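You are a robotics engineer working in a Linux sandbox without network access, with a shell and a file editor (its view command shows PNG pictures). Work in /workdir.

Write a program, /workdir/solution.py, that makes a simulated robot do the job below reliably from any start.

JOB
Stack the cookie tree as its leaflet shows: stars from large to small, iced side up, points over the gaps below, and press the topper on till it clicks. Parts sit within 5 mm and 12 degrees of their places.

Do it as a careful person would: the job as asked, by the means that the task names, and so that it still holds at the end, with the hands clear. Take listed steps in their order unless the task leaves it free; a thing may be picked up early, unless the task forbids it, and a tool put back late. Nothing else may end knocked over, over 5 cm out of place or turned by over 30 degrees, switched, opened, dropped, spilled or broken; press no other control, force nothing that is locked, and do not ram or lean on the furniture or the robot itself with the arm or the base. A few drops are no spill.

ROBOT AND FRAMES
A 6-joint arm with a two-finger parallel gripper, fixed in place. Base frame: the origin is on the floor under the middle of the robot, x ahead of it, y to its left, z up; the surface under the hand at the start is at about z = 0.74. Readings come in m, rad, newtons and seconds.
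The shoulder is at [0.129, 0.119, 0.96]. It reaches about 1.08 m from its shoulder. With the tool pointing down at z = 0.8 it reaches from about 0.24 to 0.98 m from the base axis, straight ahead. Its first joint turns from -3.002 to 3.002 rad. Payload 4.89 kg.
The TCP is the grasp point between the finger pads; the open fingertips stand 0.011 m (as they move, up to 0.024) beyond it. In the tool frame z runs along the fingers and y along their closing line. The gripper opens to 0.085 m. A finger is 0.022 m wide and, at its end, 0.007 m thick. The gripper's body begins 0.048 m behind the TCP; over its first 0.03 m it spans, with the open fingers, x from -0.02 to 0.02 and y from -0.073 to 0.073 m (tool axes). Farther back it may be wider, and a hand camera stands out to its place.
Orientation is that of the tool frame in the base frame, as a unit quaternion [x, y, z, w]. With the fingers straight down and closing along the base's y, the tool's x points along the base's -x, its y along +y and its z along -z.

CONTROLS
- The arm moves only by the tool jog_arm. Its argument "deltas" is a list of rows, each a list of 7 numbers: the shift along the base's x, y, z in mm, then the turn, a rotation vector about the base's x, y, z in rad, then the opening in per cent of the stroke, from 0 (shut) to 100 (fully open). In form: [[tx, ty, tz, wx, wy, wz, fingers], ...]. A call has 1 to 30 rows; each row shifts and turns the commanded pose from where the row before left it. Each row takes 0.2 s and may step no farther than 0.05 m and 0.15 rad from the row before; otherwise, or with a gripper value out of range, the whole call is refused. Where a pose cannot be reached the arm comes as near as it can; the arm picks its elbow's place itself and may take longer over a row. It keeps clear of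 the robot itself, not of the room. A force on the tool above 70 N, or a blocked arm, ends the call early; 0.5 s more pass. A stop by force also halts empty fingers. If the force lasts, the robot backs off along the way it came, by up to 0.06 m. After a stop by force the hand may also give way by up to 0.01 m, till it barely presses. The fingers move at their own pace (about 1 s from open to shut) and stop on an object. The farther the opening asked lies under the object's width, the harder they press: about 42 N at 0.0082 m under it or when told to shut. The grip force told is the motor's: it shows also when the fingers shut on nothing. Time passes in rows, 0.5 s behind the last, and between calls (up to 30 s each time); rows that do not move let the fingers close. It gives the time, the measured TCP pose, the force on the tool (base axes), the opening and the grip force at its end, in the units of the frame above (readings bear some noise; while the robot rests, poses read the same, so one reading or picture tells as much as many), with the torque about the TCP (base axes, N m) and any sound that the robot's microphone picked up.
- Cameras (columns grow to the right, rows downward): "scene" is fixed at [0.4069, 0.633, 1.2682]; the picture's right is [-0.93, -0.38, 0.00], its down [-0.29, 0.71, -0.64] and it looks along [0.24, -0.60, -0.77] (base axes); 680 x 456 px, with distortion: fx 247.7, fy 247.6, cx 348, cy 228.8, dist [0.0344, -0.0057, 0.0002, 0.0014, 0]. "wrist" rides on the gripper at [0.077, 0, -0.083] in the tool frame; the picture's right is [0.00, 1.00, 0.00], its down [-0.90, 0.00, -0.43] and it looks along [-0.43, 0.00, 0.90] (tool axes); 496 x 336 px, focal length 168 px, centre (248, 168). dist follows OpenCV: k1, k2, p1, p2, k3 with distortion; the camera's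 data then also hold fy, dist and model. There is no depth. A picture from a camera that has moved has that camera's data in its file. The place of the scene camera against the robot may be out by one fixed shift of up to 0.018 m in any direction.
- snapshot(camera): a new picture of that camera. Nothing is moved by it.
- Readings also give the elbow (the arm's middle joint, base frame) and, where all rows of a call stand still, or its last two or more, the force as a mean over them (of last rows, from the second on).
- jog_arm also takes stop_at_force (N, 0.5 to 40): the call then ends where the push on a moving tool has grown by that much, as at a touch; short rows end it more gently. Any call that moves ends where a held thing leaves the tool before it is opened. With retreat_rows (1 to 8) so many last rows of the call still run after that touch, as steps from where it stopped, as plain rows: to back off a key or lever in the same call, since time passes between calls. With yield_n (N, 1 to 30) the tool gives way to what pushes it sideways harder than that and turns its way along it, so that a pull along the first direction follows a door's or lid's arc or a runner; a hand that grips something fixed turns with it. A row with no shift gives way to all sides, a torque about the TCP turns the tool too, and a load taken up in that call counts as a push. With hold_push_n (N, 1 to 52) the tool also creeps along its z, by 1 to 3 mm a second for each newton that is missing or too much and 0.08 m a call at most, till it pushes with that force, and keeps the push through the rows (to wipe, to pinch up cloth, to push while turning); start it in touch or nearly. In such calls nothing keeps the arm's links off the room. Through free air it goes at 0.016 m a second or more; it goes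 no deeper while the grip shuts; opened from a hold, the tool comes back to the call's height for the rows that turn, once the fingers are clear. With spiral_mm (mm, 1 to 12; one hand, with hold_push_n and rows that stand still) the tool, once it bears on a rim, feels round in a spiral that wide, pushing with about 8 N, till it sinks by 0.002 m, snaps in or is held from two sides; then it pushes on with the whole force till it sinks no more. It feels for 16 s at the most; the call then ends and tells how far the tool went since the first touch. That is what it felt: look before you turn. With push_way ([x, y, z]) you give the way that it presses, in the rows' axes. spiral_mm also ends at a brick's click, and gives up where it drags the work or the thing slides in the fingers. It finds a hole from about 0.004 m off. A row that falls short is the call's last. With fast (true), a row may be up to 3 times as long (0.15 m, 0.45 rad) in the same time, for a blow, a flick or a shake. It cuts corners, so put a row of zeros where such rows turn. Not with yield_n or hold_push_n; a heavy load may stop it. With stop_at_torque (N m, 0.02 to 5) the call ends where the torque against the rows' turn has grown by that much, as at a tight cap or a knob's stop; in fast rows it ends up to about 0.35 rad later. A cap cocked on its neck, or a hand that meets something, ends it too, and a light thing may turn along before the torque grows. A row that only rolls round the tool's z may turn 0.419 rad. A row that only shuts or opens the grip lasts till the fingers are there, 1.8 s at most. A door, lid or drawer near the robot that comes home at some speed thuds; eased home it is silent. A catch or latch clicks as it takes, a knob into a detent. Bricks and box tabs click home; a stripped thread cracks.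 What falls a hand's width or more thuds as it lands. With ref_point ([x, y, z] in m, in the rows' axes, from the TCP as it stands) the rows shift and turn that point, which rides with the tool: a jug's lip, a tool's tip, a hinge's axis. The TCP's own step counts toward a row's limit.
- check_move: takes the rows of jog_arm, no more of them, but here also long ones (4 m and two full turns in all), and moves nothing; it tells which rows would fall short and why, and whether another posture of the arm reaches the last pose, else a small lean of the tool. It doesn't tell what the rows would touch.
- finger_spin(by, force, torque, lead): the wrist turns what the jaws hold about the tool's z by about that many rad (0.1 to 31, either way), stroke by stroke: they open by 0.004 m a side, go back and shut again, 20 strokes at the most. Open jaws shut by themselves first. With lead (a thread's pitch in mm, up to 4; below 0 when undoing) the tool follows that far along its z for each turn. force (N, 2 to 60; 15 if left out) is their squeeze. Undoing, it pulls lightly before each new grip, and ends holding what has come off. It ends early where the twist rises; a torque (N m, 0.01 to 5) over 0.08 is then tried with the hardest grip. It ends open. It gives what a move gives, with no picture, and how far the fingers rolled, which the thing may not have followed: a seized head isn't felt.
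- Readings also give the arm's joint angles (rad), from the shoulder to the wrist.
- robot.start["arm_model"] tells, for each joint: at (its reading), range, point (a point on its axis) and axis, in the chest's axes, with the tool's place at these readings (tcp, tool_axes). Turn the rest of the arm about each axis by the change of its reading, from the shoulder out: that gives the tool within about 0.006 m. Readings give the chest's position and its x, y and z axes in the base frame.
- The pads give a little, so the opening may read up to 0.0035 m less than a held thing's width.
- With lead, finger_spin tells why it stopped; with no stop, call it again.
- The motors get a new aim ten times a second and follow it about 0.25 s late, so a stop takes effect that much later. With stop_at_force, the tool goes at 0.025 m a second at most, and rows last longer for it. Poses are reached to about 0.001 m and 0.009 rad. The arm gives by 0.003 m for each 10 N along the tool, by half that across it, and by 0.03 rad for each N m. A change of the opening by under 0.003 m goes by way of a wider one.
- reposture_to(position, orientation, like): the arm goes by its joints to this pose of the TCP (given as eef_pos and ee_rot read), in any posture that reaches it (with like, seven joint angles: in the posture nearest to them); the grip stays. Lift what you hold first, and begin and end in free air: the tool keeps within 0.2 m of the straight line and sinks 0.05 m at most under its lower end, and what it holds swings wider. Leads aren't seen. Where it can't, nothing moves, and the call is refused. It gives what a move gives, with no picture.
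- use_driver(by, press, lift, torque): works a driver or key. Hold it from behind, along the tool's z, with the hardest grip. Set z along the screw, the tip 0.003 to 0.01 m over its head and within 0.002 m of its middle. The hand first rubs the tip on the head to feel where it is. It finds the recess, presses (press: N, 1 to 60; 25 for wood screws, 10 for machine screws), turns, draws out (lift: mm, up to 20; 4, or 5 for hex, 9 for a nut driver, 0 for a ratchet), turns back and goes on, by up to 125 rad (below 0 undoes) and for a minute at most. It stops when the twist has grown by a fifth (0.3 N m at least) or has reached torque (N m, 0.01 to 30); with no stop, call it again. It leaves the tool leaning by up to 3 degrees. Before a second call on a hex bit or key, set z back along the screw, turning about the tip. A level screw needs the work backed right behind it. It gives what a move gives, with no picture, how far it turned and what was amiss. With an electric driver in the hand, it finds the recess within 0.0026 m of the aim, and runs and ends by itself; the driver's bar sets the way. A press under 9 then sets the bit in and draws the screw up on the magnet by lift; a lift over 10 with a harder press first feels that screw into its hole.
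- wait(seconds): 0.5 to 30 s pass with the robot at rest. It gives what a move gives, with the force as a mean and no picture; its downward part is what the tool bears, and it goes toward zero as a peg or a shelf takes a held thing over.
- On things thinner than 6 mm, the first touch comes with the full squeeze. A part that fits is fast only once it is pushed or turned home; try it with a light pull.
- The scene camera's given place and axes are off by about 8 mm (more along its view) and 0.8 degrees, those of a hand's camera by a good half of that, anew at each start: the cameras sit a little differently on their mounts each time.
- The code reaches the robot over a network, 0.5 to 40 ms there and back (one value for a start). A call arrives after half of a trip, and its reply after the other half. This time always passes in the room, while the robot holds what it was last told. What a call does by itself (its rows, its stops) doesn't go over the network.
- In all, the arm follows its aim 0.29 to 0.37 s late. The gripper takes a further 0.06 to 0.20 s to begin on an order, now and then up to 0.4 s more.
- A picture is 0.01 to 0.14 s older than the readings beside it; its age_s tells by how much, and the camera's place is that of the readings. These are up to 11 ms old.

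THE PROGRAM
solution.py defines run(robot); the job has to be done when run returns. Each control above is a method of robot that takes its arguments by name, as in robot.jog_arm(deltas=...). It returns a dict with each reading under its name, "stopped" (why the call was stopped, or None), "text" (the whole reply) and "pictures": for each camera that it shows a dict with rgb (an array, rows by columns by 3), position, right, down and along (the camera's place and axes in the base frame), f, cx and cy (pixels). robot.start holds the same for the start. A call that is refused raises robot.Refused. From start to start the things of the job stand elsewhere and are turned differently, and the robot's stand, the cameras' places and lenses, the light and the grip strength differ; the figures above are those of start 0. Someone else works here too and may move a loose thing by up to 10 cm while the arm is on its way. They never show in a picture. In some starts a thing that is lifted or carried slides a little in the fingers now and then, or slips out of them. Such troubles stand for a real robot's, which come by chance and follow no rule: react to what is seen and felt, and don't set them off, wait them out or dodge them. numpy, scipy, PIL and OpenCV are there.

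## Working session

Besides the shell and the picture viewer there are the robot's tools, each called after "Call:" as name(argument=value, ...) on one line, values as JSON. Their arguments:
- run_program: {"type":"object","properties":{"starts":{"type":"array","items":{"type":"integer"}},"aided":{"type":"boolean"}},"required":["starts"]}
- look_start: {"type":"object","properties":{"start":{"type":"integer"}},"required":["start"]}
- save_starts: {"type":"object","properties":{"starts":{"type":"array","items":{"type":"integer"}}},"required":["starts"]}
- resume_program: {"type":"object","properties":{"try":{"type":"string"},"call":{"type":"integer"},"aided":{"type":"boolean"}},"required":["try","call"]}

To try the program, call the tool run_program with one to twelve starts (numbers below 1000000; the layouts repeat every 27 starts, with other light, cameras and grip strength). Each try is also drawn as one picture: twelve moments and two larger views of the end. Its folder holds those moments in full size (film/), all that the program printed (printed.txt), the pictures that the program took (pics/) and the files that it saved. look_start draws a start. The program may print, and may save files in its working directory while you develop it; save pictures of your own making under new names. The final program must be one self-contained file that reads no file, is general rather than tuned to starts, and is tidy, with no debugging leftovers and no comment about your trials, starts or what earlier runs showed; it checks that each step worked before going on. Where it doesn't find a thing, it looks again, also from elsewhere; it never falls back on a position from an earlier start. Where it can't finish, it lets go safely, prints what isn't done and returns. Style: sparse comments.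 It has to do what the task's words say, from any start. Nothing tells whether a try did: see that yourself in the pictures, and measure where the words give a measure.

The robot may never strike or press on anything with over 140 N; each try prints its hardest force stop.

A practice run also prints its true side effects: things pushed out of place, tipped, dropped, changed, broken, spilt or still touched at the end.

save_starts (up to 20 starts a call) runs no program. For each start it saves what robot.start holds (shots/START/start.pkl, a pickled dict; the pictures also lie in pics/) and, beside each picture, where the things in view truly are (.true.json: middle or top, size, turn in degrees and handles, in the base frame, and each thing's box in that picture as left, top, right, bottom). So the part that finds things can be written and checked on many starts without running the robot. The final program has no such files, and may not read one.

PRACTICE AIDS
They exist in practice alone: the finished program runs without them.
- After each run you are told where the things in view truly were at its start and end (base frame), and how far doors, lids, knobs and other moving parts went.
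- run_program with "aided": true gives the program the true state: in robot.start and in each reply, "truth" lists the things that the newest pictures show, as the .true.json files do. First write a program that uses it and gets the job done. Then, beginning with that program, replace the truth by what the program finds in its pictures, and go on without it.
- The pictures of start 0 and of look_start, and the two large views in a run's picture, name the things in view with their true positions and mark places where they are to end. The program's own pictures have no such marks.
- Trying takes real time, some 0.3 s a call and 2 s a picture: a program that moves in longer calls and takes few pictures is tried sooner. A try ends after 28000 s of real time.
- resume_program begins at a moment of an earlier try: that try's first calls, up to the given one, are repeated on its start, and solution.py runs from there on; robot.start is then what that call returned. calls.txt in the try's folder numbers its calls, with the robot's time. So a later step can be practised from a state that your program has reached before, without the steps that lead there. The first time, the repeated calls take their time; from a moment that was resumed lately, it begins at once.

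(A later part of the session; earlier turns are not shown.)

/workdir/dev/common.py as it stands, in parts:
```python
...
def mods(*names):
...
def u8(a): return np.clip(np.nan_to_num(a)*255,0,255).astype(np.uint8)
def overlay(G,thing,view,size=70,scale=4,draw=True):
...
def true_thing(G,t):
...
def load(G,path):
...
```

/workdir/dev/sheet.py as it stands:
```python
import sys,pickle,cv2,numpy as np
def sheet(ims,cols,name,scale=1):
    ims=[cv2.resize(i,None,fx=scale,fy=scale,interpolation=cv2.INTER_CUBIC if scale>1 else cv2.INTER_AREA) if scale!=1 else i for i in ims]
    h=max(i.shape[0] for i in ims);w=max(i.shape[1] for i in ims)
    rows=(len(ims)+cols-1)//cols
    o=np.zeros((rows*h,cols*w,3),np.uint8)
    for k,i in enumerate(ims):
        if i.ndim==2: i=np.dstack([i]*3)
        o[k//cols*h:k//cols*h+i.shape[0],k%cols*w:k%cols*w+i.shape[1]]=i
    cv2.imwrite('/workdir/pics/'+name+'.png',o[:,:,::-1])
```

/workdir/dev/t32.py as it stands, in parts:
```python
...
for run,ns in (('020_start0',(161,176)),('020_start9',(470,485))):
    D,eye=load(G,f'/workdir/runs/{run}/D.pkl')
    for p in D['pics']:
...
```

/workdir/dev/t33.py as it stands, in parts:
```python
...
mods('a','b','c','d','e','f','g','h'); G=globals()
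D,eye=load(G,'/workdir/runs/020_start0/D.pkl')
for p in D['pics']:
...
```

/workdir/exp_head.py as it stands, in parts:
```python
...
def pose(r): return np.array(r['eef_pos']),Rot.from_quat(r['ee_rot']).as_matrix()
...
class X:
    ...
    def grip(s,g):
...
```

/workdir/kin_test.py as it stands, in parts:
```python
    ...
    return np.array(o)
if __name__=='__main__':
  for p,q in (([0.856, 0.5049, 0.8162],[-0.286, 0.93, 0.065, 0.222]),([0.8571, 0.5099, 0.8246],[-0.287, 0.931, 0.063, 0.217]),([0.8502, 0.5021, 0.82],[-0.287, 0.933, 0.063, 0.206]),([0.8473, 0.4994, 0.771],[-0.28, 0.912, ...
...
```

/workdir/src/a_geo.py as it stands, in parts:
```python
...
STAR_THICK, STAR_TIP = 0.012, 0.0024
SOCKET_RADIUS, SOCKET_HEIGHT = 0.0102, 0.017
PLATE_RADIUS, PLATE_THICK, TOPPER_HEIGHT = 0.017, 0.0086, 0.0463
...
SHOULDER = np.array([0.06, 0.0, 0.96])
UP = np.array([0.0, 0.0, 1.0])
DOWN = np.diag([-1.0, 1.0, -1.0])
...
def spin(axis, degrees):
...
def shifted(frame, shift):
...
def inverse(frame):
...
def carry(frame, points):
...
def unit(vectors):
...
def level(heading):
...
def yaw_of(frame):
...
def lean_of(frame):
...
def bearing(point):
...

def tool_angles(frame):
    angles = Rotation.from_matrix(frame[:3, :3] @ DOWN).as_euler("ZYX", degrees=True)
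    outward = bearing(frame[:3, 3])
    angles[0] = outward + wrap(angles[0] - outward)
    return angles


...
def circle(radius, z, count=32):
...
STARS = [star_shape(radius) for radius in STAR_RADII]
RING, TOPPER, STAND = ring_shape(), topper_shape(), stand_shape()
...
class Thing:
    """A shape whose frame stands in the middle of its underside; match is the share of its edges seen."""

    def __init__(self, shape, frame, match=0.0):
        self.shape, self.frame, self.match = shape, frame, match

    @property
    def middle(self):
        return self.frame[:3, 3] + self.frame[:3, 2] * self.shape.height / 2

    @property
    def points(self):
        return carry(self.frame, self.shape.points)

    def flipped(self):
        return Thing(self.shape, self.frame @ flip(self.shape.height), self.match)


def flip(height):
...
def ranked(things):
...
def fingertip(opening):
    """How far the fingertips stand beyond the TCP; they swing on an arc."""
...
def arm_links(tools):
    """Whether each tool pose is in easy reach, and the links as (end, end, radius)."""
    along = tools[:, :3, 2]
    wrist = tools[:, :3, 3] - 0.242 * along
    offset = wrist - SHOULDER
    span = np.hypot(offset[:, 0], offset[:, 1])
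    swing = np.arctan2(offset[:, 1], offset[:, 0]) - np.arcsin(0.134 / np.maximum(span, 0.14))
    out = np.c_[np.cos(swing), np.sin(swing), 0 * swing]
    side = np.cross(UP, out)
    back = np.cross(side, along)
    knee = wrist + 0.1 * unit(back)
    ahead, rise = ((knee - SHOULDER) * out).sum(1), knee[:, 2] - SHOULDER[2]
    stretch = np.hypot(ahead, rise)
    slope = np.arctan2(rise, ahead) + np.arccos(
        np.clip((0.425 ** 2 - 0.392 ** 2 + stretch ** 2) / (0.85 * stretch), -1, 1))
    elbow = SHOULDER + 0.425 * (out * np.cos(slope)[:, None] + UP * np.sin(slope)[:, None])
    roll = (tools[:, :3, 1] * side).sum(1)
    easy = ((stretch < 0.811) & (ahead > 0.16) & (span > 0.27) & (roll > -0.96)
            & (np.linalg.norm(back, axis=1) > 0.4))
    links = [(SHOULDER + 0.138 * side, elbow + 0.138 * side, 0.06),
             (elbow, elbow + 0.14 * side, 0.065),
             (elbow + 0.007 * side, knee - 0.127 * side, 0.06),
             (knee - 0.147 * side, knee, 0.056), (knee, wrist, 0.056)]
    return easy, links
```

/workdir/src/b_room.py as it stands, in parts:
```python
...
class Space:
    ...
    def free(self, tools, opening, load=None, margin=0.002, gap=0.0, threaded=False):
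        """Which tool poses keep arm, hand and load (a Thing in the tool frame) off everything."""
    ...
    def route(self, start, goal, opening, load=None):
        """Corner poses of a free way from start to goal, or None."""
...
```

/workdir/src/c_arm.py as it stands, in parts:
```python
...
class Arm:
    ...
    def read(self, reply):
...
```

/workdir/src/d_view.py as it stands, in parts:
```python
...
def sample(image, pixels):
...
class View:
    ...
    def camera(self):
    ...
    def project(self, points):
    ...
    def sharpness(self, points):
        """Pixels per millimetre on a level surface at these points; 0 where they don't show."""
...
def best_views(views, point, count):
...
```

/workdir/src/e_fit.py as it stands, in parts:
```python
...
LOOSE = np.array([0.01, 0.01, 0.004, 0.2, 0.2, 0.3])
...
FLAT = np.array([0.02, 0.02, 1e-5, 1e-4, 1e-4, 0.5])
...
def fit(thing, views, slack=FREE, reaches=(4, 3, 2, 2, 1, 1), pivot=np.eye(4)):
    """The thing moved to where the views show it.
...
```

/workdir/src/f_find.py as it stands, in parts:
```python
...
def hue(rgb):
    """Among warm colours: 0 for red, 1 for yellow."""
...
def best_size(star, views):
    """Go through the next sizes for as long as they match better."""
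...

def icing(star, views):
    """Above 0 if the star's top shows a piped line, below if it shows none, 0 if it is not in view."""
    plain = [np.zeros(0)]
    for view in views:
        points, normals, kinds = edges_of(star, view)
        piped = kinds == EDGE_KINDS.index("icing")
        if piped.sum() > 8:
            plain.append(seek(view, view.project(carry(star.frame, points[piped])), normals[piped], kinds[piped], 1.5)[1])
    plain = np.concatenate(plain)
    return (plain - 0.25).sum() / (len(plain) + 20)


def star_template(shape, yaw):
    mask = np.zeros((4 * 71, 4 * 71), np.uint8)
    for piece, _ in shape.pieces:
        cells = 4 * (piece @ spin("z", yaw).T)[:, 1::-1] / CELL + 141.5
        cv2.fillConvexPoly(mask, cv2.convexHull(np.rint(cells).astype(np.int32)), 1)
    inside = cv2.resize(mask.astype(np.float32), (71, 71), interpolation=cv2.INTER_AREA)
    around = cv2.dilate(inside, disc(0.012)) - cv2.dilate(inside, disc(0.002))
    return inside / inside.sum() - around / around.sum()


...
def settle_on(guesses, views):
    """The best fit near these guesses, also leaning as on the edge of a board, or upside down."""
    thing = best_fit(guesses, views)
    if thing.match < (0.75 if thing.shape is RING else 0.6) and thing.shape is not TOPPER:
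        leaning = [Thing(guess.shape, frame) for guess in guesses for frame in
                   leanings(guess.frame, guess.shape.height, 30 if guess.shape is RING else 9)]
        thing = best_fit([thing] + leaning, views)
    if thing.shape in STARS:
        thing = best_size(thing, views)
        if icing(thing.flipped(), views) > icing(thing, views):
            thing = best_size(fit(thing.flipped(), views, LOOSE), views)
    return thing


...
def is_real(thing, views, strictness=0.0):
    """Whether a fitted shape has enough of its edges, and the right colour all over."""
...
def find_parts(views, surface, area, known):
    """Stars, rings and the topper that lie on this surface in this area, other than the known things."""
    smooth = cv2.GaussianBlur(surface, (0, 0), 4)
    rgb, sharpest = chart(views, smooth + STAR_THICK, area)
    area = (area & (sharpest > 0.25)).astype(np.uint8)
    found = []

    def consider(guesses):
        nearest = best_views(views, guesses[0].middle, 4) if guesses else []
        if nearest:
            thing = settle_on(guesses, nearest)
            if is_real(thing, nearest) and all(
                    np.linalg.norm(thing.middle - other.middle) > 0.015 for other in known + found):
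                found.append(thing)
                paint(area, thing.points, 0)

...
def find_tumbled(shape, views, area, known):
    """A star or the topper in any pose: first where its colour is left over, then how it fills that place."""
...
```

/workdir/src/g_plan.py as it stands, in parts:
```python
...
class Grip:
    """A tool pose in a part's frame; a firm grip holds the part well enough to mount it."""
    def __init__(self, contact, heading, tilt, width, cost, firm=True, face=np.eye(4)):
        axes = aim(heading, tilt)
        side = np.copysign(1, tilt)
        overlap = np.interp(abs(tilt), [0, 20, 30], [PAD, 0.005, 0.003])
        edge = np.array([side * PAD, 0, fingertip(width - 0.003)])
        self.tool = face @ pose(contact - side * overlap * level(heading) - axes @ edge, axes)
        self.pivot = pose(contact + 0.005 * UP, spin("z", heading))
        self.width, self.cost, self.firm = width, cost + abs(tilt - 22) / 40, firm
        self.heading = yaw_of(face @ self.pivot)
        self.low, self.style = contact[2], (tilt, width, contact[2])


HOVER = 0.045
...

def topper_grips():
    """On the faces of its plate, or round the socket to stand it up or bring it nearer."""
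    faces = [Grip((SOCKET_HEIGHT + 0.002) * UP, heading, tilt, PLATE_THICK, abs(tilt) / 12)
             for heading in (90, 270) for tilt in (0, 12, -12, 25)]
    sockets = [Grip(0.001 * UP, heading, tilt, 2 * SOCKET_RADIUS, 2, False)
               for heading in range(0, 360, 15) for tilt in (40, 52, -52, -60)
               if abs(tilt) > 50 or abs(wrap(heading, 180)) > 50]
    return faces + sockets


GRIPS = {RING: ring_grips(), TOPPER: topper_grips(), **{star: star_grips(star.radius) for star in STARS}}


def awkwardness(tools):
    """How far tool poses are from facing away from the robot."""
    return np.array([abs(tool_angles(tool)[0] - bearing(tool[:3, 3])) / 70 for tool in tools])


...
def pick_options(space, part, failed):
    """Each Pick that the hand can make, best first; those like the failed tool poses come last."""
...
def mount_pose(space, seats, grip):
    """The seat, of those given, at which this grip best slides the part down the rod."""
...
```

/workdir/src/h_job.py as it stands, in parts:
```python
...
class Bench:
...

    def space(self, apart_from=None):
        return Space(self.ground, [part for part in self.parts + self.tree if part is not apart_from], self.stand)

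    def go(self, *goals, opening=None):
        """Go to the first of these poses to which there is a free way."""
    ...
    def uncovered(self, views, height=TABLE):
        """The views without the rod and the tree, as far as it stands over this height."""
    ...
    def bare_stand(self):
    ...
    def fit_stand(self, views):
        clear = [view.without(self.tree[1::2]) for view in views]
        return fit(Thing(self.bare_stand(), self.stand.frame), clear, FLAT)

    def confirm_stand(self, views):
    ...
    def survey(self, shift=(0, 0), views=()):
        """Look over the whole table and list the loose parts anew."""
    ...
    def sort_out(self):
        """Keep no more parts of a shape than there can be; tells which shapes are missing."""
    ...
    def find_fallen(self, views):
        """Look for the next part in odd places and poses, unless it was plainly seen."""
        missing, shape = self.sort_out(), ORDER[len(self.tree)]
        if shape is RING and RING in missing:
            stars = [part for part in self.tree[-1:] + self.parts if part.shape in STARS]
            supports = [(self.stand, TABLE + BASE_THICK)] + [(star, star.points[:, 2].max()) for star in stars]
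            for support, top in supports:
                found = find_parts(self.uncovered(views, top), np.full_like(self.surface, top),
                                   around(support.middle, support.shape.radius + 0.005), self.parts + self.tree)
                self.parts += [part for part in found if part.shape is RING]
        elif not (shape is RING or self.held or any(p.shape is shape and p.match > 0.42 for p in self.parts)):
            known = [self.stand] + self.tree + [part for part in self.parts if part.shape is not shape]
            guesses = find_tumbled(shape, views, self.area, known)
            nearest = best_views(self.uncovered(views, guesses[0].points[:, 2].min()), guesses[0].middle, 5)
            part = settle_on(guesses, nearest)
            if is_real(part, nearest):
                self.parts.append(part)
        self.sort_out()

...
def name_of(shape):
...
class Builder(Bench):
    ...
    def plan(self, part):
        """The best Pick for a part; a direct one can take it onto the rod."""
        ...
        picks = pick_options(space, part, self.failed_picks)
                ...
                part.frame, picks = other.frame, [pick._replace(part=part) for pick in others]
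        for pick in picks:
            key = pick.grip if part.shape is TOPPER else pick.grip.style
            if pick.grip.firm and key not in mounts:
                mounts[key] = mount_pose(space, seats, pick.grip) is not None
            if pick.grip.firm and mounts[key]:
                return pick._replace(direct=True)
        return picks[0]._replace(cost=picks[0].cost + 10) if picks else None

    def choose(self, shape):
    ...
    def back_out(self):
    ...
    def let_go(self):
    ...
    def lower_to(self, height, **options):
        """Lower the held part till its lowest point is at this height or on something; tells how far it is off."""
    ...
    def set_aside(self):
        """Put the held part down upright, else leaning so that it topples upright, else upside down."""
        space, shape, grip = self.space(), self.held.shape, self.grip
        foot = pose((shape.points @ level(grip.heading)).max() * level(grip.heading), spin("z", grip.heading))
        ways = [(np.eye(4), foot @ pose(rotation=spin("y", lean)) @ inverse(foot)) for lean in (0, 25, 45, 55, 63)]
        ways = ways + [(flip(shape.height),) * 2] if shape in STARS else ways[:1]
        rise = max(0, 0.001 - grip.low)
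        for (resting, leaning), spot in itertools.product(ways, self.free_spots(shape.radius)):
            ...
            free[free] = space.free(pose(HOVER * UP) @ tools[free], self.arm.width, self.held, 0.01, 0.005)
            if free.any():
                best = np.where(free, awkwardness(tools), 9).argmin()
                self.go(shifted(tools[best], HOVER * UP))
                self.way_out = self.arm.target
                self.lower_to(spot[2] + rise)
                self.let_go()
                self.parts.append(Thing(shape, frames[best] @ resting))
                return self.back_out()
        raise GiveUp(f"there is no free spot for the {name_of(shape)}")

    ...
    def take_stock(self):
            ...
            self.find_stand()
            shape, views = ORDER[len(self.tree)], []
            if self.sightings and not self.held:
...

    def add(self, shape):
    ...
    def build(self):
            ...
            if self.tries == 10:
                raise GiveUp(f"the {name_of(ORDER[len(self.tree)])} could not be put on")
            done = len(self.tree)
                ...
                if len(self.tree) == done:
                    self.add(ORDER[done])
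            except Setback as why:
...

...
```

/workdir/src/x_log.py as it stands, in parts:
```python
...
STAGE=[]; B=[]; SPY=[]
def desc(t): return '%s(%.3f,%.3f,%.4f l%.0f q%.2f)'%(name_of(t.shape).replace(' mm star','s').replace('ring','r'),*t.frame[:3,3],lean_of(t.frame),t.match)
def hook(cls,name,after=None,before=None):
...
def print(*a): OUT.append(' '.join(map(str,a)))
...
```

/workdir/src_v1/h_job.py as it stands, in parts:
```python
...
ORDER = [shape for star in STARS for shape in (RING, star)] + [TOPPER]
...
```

View /workdir/pics/s6.png

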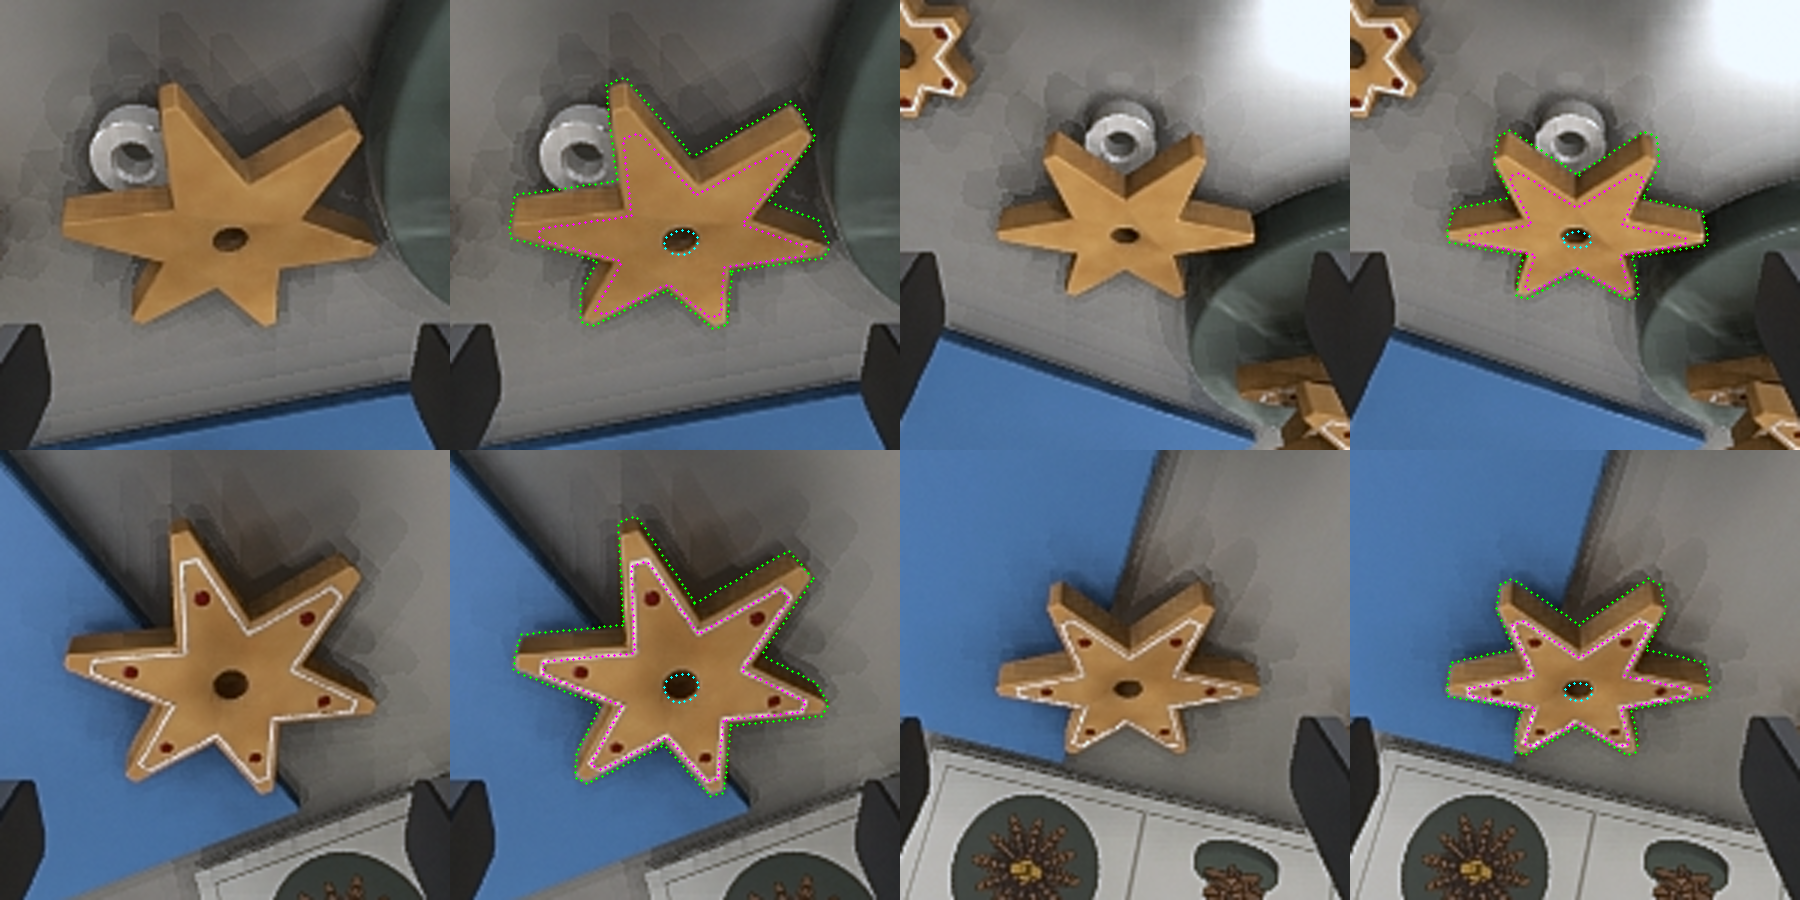

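```bash
cd /workdir && ls runs/*/D.pkl | tr '\n' ' '; cat > dev/t34.py <<'EOF'
from common import *
mods('a','b','c','d','e','f','g','h'); G=globals()
D,eye=load(G,'/workdir/runs/020_start16/D.pkl')
ims=[]
for k,S in enumerate(STARS):
    best=None
    for p in D['pics']:
        if 'fetch' not in p['stage']: continue
        for t in p['truth']:
            th=true_thing(G,t)
            if th and th.shape is S and t['tilt']<2 and t['centre'][2]<.76:
                s=p['view'].sharpness(th.middle[None])[0]
                if best is None or s>best[0]: best=(s,th,p['view'])
    if best is None: ims.append(np.zeros((300,300,3),np.uint8)); continue
    s,th,v=best; th=fit(th,[v],LOOSE)
    g=np.stack(np.meshgrid(*[np.linspace(-1,1,300)*S.radius]*2),-1)
    im=sample(v.rgb,v.project(carry(th.frame,np.dstack([g,np.full((300,300),STAR_THICK+.0005)]))))
    r=np.linspace(.3,.9,61); prof=np.mean([sample(v.rgb,v.project(carry(th.frame,r[:,None]*S.radius*level(a)+(STAR_THICK+.0005)*UP)))[:,1] for a in range(0,360,60)],0)
    print(S.radius,'%.2f'%s,'dot at',r[prof.argmin()],'dark %.2f'%(prof.min()/np.median(prof)),'width mm %.1f'%((prof<(prof.min()+np.median(prof))/2).sum()*.01*S.radius*1000))
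    ims.append(u8(im))
cv2.imwrite('/workdir/pics/s6.png',np.vstack([np.hstack(ims[:4]),np.hstack(ims[4:])])[...,::-1])
EOF
python dev/t34.py
```

```text
runs/009_start0/D.pkl runs/010_start0/D.pkl runs/011_start0/D.pkl runs/012_start0/D.pkl runs/012_start1/D.pkl runs/012_start2/D.pkl runs/012_start3/D.pkl runs/012_start4/D.pkl runs/012_start5/D.pkl runs/012_start6/D.pkl runs/012_start7/D.pkl runs/012_start8/D.pkl runs/013_start10/D.pkl runs/013_start11/D.pkl runs/013_start12/D.pkl runs/013_start13/D.pkl runs/013_start14/D.pkl runs/013_start15/D.pkl runs/013_start16/D.pkl runs/013_start17/D.pkl runs/013_start9/D.pkl runs/014_start18/D.pkl runs/014_start19/D.pkl runs/014_start20/D.pkl runs/014_start21/D.pkl runs/014_start22/D.pkl runs/014_start23/D.pkl runs/014_start24/D.pkl runs/014_start25/D.pkl runs/014_start26/D.pkl runs/015_start0/D.pkl runs/015_start5/D.pkl runs/019_start16/D.pkl runs/019_start9/D.pkl runs/020_start0/D.pkl runs/020_start16/D.pkl runs/020_start4/D.pkl 0.057 0.98 dot at 0.6100000000000001 dark 0.17 width mm 4.0
0.052000000000000005 0.99 dot at 0.6100000000000001 dark 0.16 width mm 3.6
0.047 0.99 dot at 0.6100000000000001 dark 0.18 width mm 3.8
0.042 1.00 dot at 0.6100000000000001 dark 0.16 width mm 3.8
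0.037000000000000005 0.99 dot at 0.6100000000000001 dark 0.16 width mm 3.7
0.032 0.99 dot at 0.6200000000000001 dark 0.18 width mm 3.8
0.027000000000000003 1.05 dot at 0.68 dark 0.22 width mm 4.1
```

View /workdir/pics/s6.png

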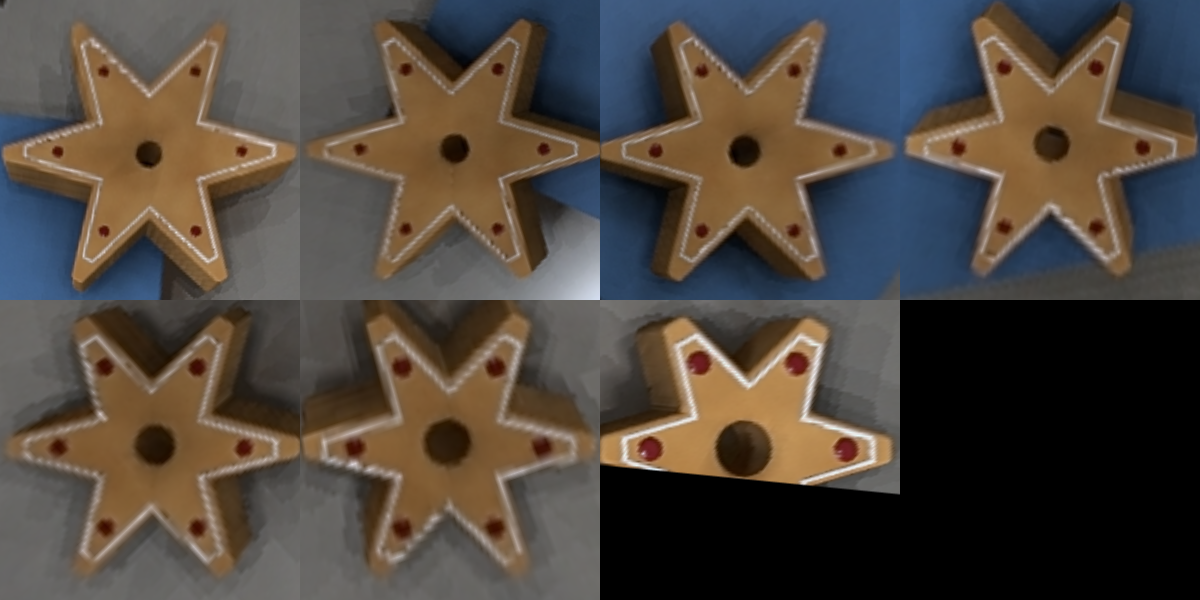

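```bash
cd /workdir && cat > dev/t35.py <<'EOF'
from common import *
mods('a','b','c','d','e','f','g','h'); G=globals()
def scores(star,v):
    dots=circle(max(.61*star.shape.radius,.0183),STAR_THICK+.0005,6)[:,None]+np.vstack([circle(.0012,0,6),[[0,0,0]]])
    px=v.project(carry(star.frame,dots)); ok=(sample(v.clear,px)>.99).all(1)
    if ok.sum()<3: return None
    rgb=sample(v.rgb,px)[ok]; face=np.median(sample(v.rgb,v.project(carry(star.frame,circle(.0095,STAR_THICK,12)))),0)
    return np.median(hue(rgb).min(1))/hue(face), np.median((rgb[...,1]/rgb[...,0]).min(1))/(face[1]/face[0]), np.median(rgb[...,1].min(1))/face[1]
R=[]; ims=[]
for run in ('020_start0','020_start16','020_start4','019_start9','019_start16','015_start5'):
    D,eye=load(G,f'/workdir/runs/{run}/D.pkl')
    small=[Thing(STARS[7],f) for k,f in D['first']['parts'] if k.startswith('44')]
    for p in D['pics']:
        if not('fetch' in p['stage'] or 'survey' in p['stage']): continue
        v=p['view']; ths=[(true_thing(G,t),t['tilt']) for t in p['truth'] or [] if 'star' in t['name'] and t['centre'][2]<.765 and t['size'][0]>.05 and (t['tilt']<2 or t['tilt']>160)]
        if p['level']<16 and (p['level']==15 or p['n']<25): ths+=[(s,0) for s in small]
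        for th,tilt in ths:
            if tilt>160: th=Thing(STARS[2],pose((.807,.239,.7487),th.frame[:3,:3])); 
            s=v.sharpness(th.middle[None])[0]
            if s<.33 or (tilt<2 and s<.6 and p['n']>25): continue
            th=fit(th,[v],LOOSE,(4,3,2,1))
            if th.match<.3: continue
            r=scores(th,v)
            if r: R.append((STARS.index(th.shape),tilt,s,*r))
            if th.shape is STARS[7] and s>.9 and len(ims)<4: ims.append(overlay(G,th,v,70,4,False))
R=np.array(R)
for name,sel in [('down',R[:,1]>160)]+[(k,(R[:,1]<2)&(R[:,0]==k)) for k in range(8)]:
    for lo,hi in ((.33,.6),(.6,3)):
        x=R[sel&(R[:,2]>lo)&(R[:,2]<=hi)]
        if len(x): print(name,lo,len(x),*[np.percentile(x[:,c],[0,50,95,100]).round(2) for c in (3,4,5)])
cv2.imwrite('/workdir/pics/s6.png',np.hstack(ims)[...,::-1])
EOF
python dev/t35.py
```

```text
down 0.33 4 [0.99 0.99 1.01 1.01] [0.98 0.99 0.99 0.99] [0.96 0.97 0.99 0.99]
down 0.6 2 [0.98 0.99 0.99 0.99] [0.98 0.99 1.   1.  ] [0.98 1.01 1.04 1.04]
0 0.33 7 [0.48 0.92 0.94 0.95] [0.44 0.75 0.78 0.79] [0.2  0.43 0.47 0.47]
0 0.6 12 [0.19 0.45 0.69 0.7 ] [0.19 0.4  0.55 0.57] [0.08 0.2  0.3  0.33]
1 0.33 7 [0.52 0.91 0.94 0.95] [0.5  0.74 0.78 0.79] [0.24 0.43 0.47 0.48]
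1 0.6 12 [0.24 0.37 0.66 0.67] [0.21 0.36 0.53 0.53] [0.1  0.18 0.27 0.28]
2 0.33 10 [0.28 0.61 0.92 0.92] [0.21 0.55 0.75 0.77] [0.09 0.27 0.44 0.46]
2 0.6 7 [0.19 0.38 0.57 0.59] [0.2  0.35 0.42 0.44] [0.08 0.17 0.22 0.22]
3 0.33 20 [0.43 0.87 0.93 0.93] [0.35 0.72 0.95 0.96] [0.15 0.4  0.62 0.65]
3 0.6 12 [0.16 0.35 0.69 0.79] [0.21 0.36 0.59 0.69] [0.09 0.19 0.37 0.44]
4 0.33 16 [0.4  0.77 0.85 0.87] [0.35 0.67 0.85 0.85] [0.14 0.35 0.57 0.58]
4 0.6 16 [-0.15  0.36  0.46  0.52] [0.19 0.37 0.45 0.46] [0.09 0.18 0.23 0.24]
5 0.33 17 [0.34 0.81 0.89 0.9 ] [0.3  0.72 0.97 1.  ] [0.13 0.37 0.74 0.77]
5 0.6 15 [-0.31  0.25  0.48  0.53] [0.19 0.35 0.48 0.52] [0.08 0.18 0.25 0.29]
6 0.33 9 [0.29 0.76 0.88 0.89] [0.23 0.77 0.92 0.95] [0.09 0.45 0.55 0.58]
6 0.6 15 [-0.11  0.31  0.65  0.68] [0.21 0.38 0.63 0.71] [0.1  0.2  0.3  0.34]
7 0.33 18 [0.39 0.72 0.83 0.9 ] [0.94 1.05 1.09 1.09] [0.58 0.81 0.96 0.98]
7 0.6 13 [0.23 0.33 0.42 0.44] [0.49 0.65 0.93 0.94] [0.23 0.34 0.6  0.63]
```

View /workdir/pics/s6.png

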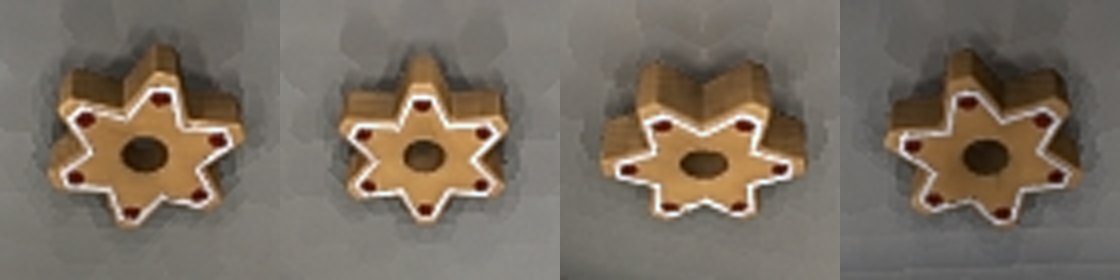

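```bash
cd /workdir && cp -r src src_v3 && python - <<'EOF'
import re
def sub(path,old,new):
    s=open(path).read(); assert s.count(old)==1,(path,old,s.count(old)); open(path,'w').write(s.replace(old,new))
# icing by the red dots
s=open('src/f_find.py').read()
a=s.index('def icing('); b=s.index('def star_template')
s=s[:a]+'''def icing(star, views):
    """Above 0 if the star's top shows a dark red dot on each point, below if not, 0 if it is not in view."""
    radius = star.shape.radius
    dots = circle(np.clip(0.0183, 0.61 * radius, 0.75 * radius), STAR_THICK + 0.0005, 6)[:, None] + circle(0.001, 0, 6)
    score = 0
    for view in views:
        pixels = view.project(carry(star.frame, dots))
        shown = (sample(view.clear, pixels) > 0.99).all(1)
        facing = unit(view.camera[:3, 3] - star.middle) @ star.frame[:3, 2]
        if shown.any() and facing > 0.2:
            dough = np.median(sample(view.rgb, view.project(carry(star.frame, circle(0.009, STAR_THICK))))[:, 1])
            darkest = np.median(sample(view.rgb, pixels[shown])[..., 1].min(1))
            score += (0.72 - darkest / dough) * shown.mean() * facing / np.linalg.norm(view.camera[:3, 3] - star.middle)
    return score


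'''+s[b:]
open('src/f_find.py','w').write(s)
# wrap the wrist about the arm's plane
sub('src/a_geo.py','''def tool_angles(frame):
    angles = Rotation.from_matrix(frame[:3, :3] @ DOWN).as_euler("ZYX", degrees=True)
    outward = bearing(frame[:3, 3])
    angles[0]''','''def wrist_of(tools):
    """The wrist of each tool pose, its distance from the first joint's axis, and that joint's angle."""
    wrist = tools[..., :3, 3] - 0.242 * tools[..., :3, 2]
    x, y, _ = (wrist - SHOULDER).T
    span = np.hypot(x, y)
    return wrist, span, np.arctan2(y, x) - np.arcsin(0.134 / np.maximum(span, 0.14))


def tool_angles(frame):
    angles = Rotation.from_matrix(frame[:3, :3] @ DOWN).as_euler("ZYX", degrees=True)
    outward = np.degrees(wrist_of(frame)[2])
    angles[0]''')
sub('src/a_geo.py','''    along = tools[:, :3, 2]
    wrist = tools[:, :3, 3] - 0.242 * along
    offset = wrist - SHOULDER
    span = np.hypot(offset[:, 0], offset[:, 1])
    swing = np.arctan2(offset[:, 1], offset[:, 0]) - np.arcsin(0.134 / np.maximum(span, 0.14))
''','''    wrist, span, swing = wrist_of(tools)
''')
sub('src/a_geo.py','back = np.cross(side, along)','back = np.cross(side, tools[:, :3, 2])')
# topper grips
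s=open('src/g_plan.py').read()
a=s.index('def topper_grips'); b=s.index('GRIPS = ')
s=s[:a]+'''def topper_grips():
    """On the faces of its plate; the others are for standing it up or bringing it nearer."""
    grips = [Grip((SOCKET_HEIGHT + 0.002) * UP, heading, tilt, PLATE_THICK, abs(tilt) / 12)
             for heading in (90, 270) for tilt in (0, 12, -12, 25)]
    grips += [Grip(0.001 * UP, heading + turn, tilt, 2 * SOCKET_RADIUS, 2, False)
              for heading in (90, 270) for turn in (-15, 0, 15) for tilt in (40, -52, -60)]
    aside, rise, _ = PLATE_RADIUS * level(18)
    points = (TOPPER_HEIGHT - PLATE_RADIUS + rise) * UP
    for side in (0, 180):
        grips += [Grip(points - 0.007 * UP, side, tilt, 2 * aside, 2, False) for tilt in (0, 25)]
        lying = pose(points, spin("ZY", [side, 101])) @ pose(-0.0067 * UP)
        grips += [Grip(0.002 * UP + 0.003 * level(heading) * np.sign(tilt), heading, tilt, 2 * aside, cost, False, lying)
                  for heading, tilt, cost in ((0, 27, 2.3), (0, 36, 2), (180, -46, 2), (0, 0, 6), (180, 0, 6), (180, 20, 6))]
    return grips


'''+s[b:]
s=s.replace('''        self.heading = yaw_of(face @ self.pivot)
''','''        self.heading, self.face = yaw_of(face @ self.pivot), face
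''')
open('src/g_plan.py','w').write(s)
EOF
cat > dev/t36.py <<'EOF'
from common import *
mods('a','b','c','d','e','f','g','h'); G=globals()
for g in GRIPS[TOPPER][-16:-8]:
    tip=g.tool@np.array([0,0,fingertip(g.width),1])
    print(g.style,'dir',g.tool[:3,2].round(2),'cam',g.tool[:3,0].round(2),'tip',(tip[:3]*1e3).round(1),'lowest lying',carry(inverse(g.face),TOPPER.points)[:,2].min().round(4), 'axis',inverse(g.face)[:3,2].round(2))
EOF
python dev/t36.py
```

```text
(0, np.float64(0.032335921554035224), np.float64(0.027553288904374106)) dir [ 0.  0. -1.] cam [-1.  0.  0.] tip [ 0.   0.  27.8] lowest lying 0.0 axis [0. 0. 1.]
(25, np.float64(0.032335921554035224), np.float64(0.027553288904374106)) dir [ 0.42  0.   -0.91] cam [-0.91  0.   -0.42] tip [ 5.9  0.  32.4] lowest lying 0.0 axis [0. 0. 1.]
(27, np.float64(0.032335921554035224), np.float64(0.002)) dir [-0.96  0.   -0.28] cam [-0.28  0.    0.96] tip [-1.2  0.  25.5] lowest lying 0.0 axis [-0.98  0.   -0.19]
(36, np.float64(0.032335921554035224), np.float64(0.002)) dir [-0.91  0.   -0.42] cam [-0.42  0.    0.91] tip [ 0.3  0.  25.6] lowest lying 0.0 axis [-0.98  0.   -0.19]
(-46, np.float64(0.032335921554035224), np.float64(0.002)) dir [-0.82 -0.   -0.57] cam [ 0.57 -0.   -0.82] tip [ 1.9 -0.  26.6] lowest lying 0.0 axis [-0.98  0.   -0.19]
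(0, np.float64(0.032335921554035224), np.float64(0.002)) dir [-0.98  0.    0.19] cam [0.19 0.   0.98] tip [-4.3  0.  35.4] lowest lying 0.0 axis [-0.98  0.   -0.19]
(0, np.float64(0.032335921554035224), np.float64(0.002)) dir [-0.98  0.    0.19] cam [-0.19 -0.   -0.98] tip [-4.3  0.  35.4] lowest lying 0.0 axis [-0.98  0.   -0.19]
(20, np.float64(0.032335921554035224), np.float64(0.002)) dir [-0.86  0.    0.52] cam [-0.52 -0.   -0.86] tip [ 0.9  0.  42.8] lowest lying 0.0 axis [-0.98  0.   -0.19]
```

```bash
cd /workdir && python - <<'EOF'
def sub(path,old,new):
    s=open(path).read(); assert s.count(old)==1,(path,old,s.count(old)); open(path,'w').write(s.replace(old,new))
H='src/h_job.py'
sub(H,'''        """Put the held part down upright, else leaning so that it topples upright, else upside down."""''',
'''        """Put the held part down upright, else leaning so that it topples upright, else as it lay."""''')
sub(H,'''        ways = [(np.eye(4), foot @ pose(rotation=spin("y", lean)) @ inverse(foot)) for lean in (0, 25, 45, 55, 63)]
        ways = ways + [(flip(shape.height),) * 2] if shape in STARS else ways[:1]
''','''        leans = (0,) if shape is TOPPER else (0, 25, 45, 55, 63)
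        ways = [(np.eye(4), foot @ pose(rotation=spin("y", lean)) @ inverse(foot)) for lean in leans]
        ways.append((inverse(grip.face),) * 2)
''')
sub(H,'''            if free.any():
                best = np.where(free, awkwardness(tools), 9).argmin()
                self.go(shifted(tools[best], HOVER * UP))
                self.way_out = self.arm.target
                self.lower_to(spot[2] + rise)
                self.let_go()
                self.parts.append(Thing(shape, frames[best] @ resting))
                return self.back_out()
''','''            parts = [Thing(shape, frame @ resting) for frame in frames[free]]
            next_picks = [min((pick.cost for pick in pick_options(space, part, [])), default=9) for part in parts]
            for best in np.argsort(awkwardness(tools[free]) + next_picks)[:2]:
                with contextlib.suppress(NoWay):
                    self.go(shifted(tools[free][best], HOVER * UP))
                    self.way_out = self.arm.target
                    self.lower_to(spot[2] + rise)
                    self.let_go()
                    self.parts.append(parts[best])
                    return self.back_out()
''')
sub(H,'''        for pick in picks:
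            key = pick.grip if part.shape is TOPPER else pick.grip.style
            if pick.grip.firm and key not in mounts:
                mounts[key] = mount_pose(space, seats, pick.grip) is not None
            if pick.grip.firm and mounts[key]:
                return pick._replace(direct=True)
        return picks[0]._replace(cost=picks[0].cost + 10) if picks else None
''','''
        def mountable(grip):
            key = grip if part.shape is TOPPER else grip.style
            if key not in mounts:
                mounts[key] = mount_pose(space, seats, grip) is not None
            return mounts[key]

        direct = (pick._replace(direct=True) for pick in picks if pick.grip.firm and mountable(pick.grip))
        others = (pick._replace(cost=pick.cost + 10) for pick in picks)
        return next((pick for options in (direct, others) for pick in itertools.islice(options, 6)
                     if space.route(self.arm.target, shifted(pick.tool, HOVER * UP), pick.opening)), None)
''')
sub(H,'''        return fit(Thing(self.bare_stand(), self.stand.frame), clear, FLAT)
''','''        first = Thing(self.bare_stand(), self.stand.frame)
        return ranked(fit(first, clear, FLAT, (*wide, 4, 3, 2, 2, 1, 1)) for wide in ((), (12, 9, 6)))[0]
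''')
sub(H,'''    def space(self, apart_from=None):''','''    @property
    def wanted(self):
        return ORDER[len(self.tree)]

    def space(self, apart_from=None):''')
s=open(H).read()
s=s.replace('self.sort_out(), ORDER[len(self.tree)]','self.sort_out(), self.wanted').replace('shape, views = ORDER[len(self.tree)], []','shape, views = self.wanted, []').replace('name_of(ORDER[len(self.tree)])','name_of(self.wanted)').replace('self.add(ORDER[done])','self.add(self.wanted)')
open(H,'w').write(s)
EOF
cat > dev/t37.py <<'EOF'
from common import *
mods('a','b','c','d','e','f','g','h'); G=globals()
def bench(D,eye,n):
    k=max(k for k in D['states'] if k<=n); st=D['states'][k]
    b=Builder.__new__(Builder); T=lambda p:Thing(ORDER[p[0]],p[1].copy())
    b.eye=eye; b.tree=[T(p) for p in st['tree']]; b.parts=[T(p) for p in st['parts']]; b.stand=Thing(STAND,st['stand']); b.held=None
    b.surface,b.ground,b.area,b.leaflet=D['surface'],D['ground'],D['first']['area'],D['first']['leaflet']; b.sightings=[1]*30; b.failed_picks=[]
    return b
def desc(t): return '%s(%.3f,%.3f,%.4f l%.0f q%.2f)'%(name_of(t.shape).replace(' mm star','s').replace('ring','r'),*t.middle,lean_of(t.frame),t.match)
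if __name__=='__main__':
    D,eye=load(G,'/workdir/runs/020_start0/D.pkl')
    V=lambda a,b:[p['view'] for p in D['pics'] if a<=p['n']<=b]
    b=bench(D,eye,165); s0=b.stand.frame.copy()
    for d in ((-6,-2),(6,3),(0,8),(9,0),(-8,5)):
        b.stand=Thing(STAND,shifted(s0,np.r_[d,0]/1000)); r=b.fit_stand(V(167,169)); print(d,((r.frame-s0)[:2,3]*1e3).round(1),'%.2f'%r.match)
    b=bench(D,eye,165); b.look_at=lambda *a:[]
    for rng in ((173,189),(191,203)):
        t=time.process_time(); b.survey(views=V(*rng)); print(len(b.parts),[desc(p) for p in b.parts if p.shape is not RING],'%.1f'%(time.process_time()-t))
    views=V(173,189); known=[b.stand]+b.tree+[p for p in b.parts if p.shape is not STARS[2]]
    g=find_tumbled(STARS[2],views,b.area,known); print([desc(x) for x in g[:4]])
    nearest=best_views(b.uncovered(views,g[0].points[:,2].min()),g[0].middle,5); print(len(nearest))
    p=settle_on(g,nearest); print(desc(p),is_real(p,nearest))
    cv2.imwrite('/workdir/pics/s6.png',np.hstack([overlay(G,p,v,90,4) for v in nearest])[...,::-1])
EOF
python dev/t37.py
```

```text
(-6, -2) [0.6 0.6] 0.60
(6, 3) [0.6 0.6] 0.60
(0, 8) [0.6 0.6] 0.62
(9, 0) [0.6 0.5] 0.61
(-8, 5) [0.6 0.5] 0.61
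12 ['84s(0.883,0.412,0.7549 l1 q0.79)', 'topper(0.604,0.027,0.7641 l2 q0.73)', '74s(0.784,-0.124,0.7544 l1 q0.71)', '64s(0.562,0.529,0.7460 l2 q0.63)', '54s(0.730,0.685,0.7457 l2 q0.61)', '44s(0.898,0.216,0.7451 l6 q0.59)', '94s(0.807,0.241,0.7528 l170 q0.56)'] 9.6
12 ['84s(0.883,0.412,0.7548 l1 q0.77)', '74s(0.783,-0.124,0.7550 l0 q0.75)', 'topper(0.604,0.027,0.7645 l2 q0.67)', '64s(0.562,0.529,0.7461 l1 q0.62)', '44s(0.898,0.216,0.7449 l5 q0.61)', '54s(0.730,0.684,0.7454 l4 q0.60)', '94s(0.806,0.239,0.7541 l171 q0.57)'] 8.3
['94s(0.807,0.240,0.7535 l170 q0.00)', '94s(0.806,0.241,0.7551 l167 q0.00)', '94s(0.806,0.241,0.7535 l10 q0.00)', '94s(0.806,0.240,0.7552 l167 q0.00)']
5
104s(0.807,0.240,0.7535 l169 q0.54) True
```

View /workdir/pics/s6.png

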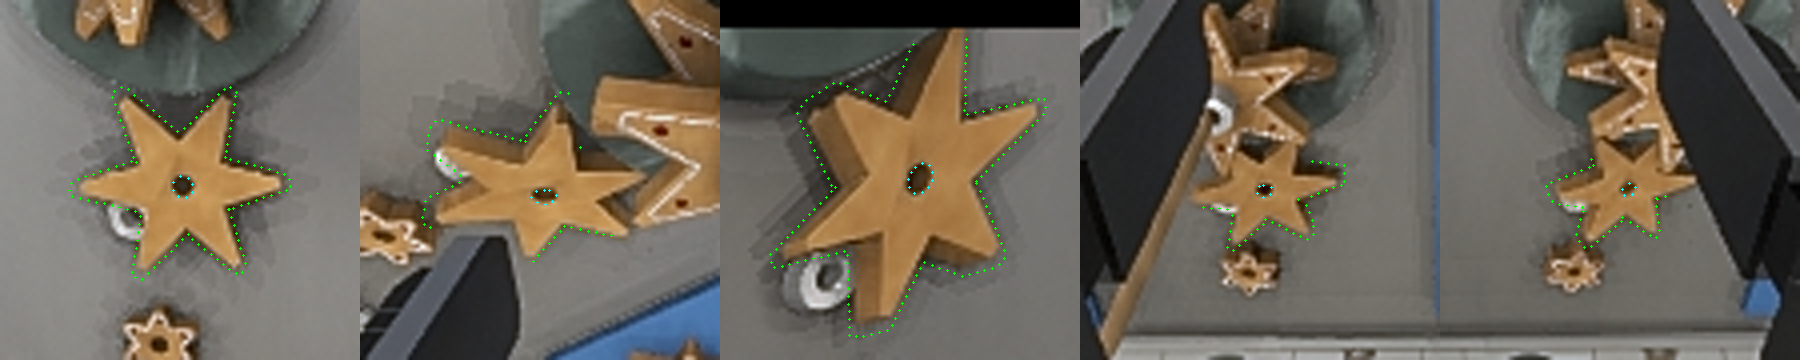

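```bash
cd /workdir && python - <<'EOF'
def sub(path,old,new):
    s=open(path).read(); assert s.count(old)==1,(path,old,s.count(old)); open(path,'w').write(s.replace(old,new))
F='src/f_find.py'
sub(F,'''    if thing.shape in STARS:
        thing = best_size(thing, views)
        if icing(thing.flipped(), views) > icing(thing, views):
            thing = best_size(fit(thing.flipped(), views, LOOSE), views)
    return thing
''','''    return size_and_side(thing, views) if thing.shape in STARS else thing
''')
sub(F,'''def star_template(''','''def size_and_side(star, views):
    """Both are told by the icing; a star that shows none keeps the size that it was taken for."""
    plain = []
    for side in (star, star.flipped()):
        side = fit(side, views, LOOSE)
        sized = best_size(side, views)
        score = icing(sized, views)
        if score > 0:
            return sized
        plain.append((score, side))
    return max(plain, key=lambda pair: pair[0])[1]


def star_template(''')
sub(F,'''            if is_real(thing, nearest) and all(
                    np.linalg.norm(thing.middle - other.middle) > 0.015 for other in known + found):
''','''            new = all(np.linalg.norm(thing.middle - other.middle) > 0.015 for other in known + found)
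            upside_down = thing.shape in STARS and lean_of(thing.frame) > 90
            if new and not upside_down and is_real(thing, nearest):
''')
sub(F,'"""Stars, rings and the topper that lie','"""Upright stars, rings and the topper that lie')
EOF
python dev/t37.py; cat dev/t13.py
```

```text
(-6, -2) [0.6 0.6] 0.60
(6, 3) [0.6 0.6] 0.60
(0, 8) [0.6 0.6] 0.62
(9, 0) [0.6 0.5] 0.61
(-8, 5) [0.6 0.5] 0.61
12 ['84s(0.883,0.412,0.7549 l1 q0.79)', 'topper(0.604,0.027,0.7641 l2 q0.73)', '74s(0.784,-0.124,0.7545 l1 q0.71)', '64s(0.562,0.529,0.7460 l2 q0.63)', '54s(0.730,0.685,0.7459 l1 q0.61)', '44s(0.898,0.216,0.7451 l7 q0.59)', '94s(0.808,0.241,0.7526 l170 q0.57)'] 17.4
12 ['84s(0.883,0.412,0.7548 l1 q0.77)', '74s(0.783,-0.124,0.7551 l1 q0.76)', 'topper(0.604,0.027,0.7645 l2 q0.67)', '64s(0.562,0.529,0.7461 l1 q0.62)', '54s(0.730,0.685,0.7459 l2 q0.61)', '44s(0.898,0.216,0.7450 l4 q0.61)', '94s(0.806,0.239,0.7541 l171 q0.57)'] 13.6
['94s(0.807,0.241,0.7534 l170 q0.00)', '94s(0.806,0.241,0.7551 l12 q0.00)', '94s(0.807,0.242,0.7550 l13 q0.00)', '94s(0.807,0.241,0.7542 l9 q0.00)']
5
94s(0.808,0.241,0.7526 l170 q0.57) True
from common import *
mods('a','b','d','e','f'); G=globals()
I=[];Q=[]
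for s in map(int,sys.argv[1:]):
    D,eye=load(G,f'surveys/{s}.pkl'); F=D['first']; st=Thing(STAND,F['stand']); N=pickle.load(open(f'surveys/new{s}.pkl','rb'))
    V=[p['view'].without([st]) for p in D['pics'][1:]]
    t1=time.process_time()
    P=find_parts(V,F['surface'],N['area']&~around(st.middle,.02),[])
    ic=[icing(p,best_views(V,p.middle,4)) for p in P if p.shape in STARS]; I+=ic; Q+=[p.match for p in P if p.shape in STARS]
    print(s,len(P),'rings',sum(p.shape is RING for p in P),'stars',len({p.shape for p in P if p.shape in STARS}),'flip',sum(lean_of(p.frame)>60 for p in P if p.shape is not TOPPER),'top',['%.0f q%.2f'%(lean_of(p.frame),p.match) for p in P if p.shape is TOPPER],'icing %.2f'%min(ic),'cpu %.1f'%(time.process_time()-t1))
print(np.percentile(I,[0,5,50,100]),np.percentile(Q,[0,5,25,50,100]))
```

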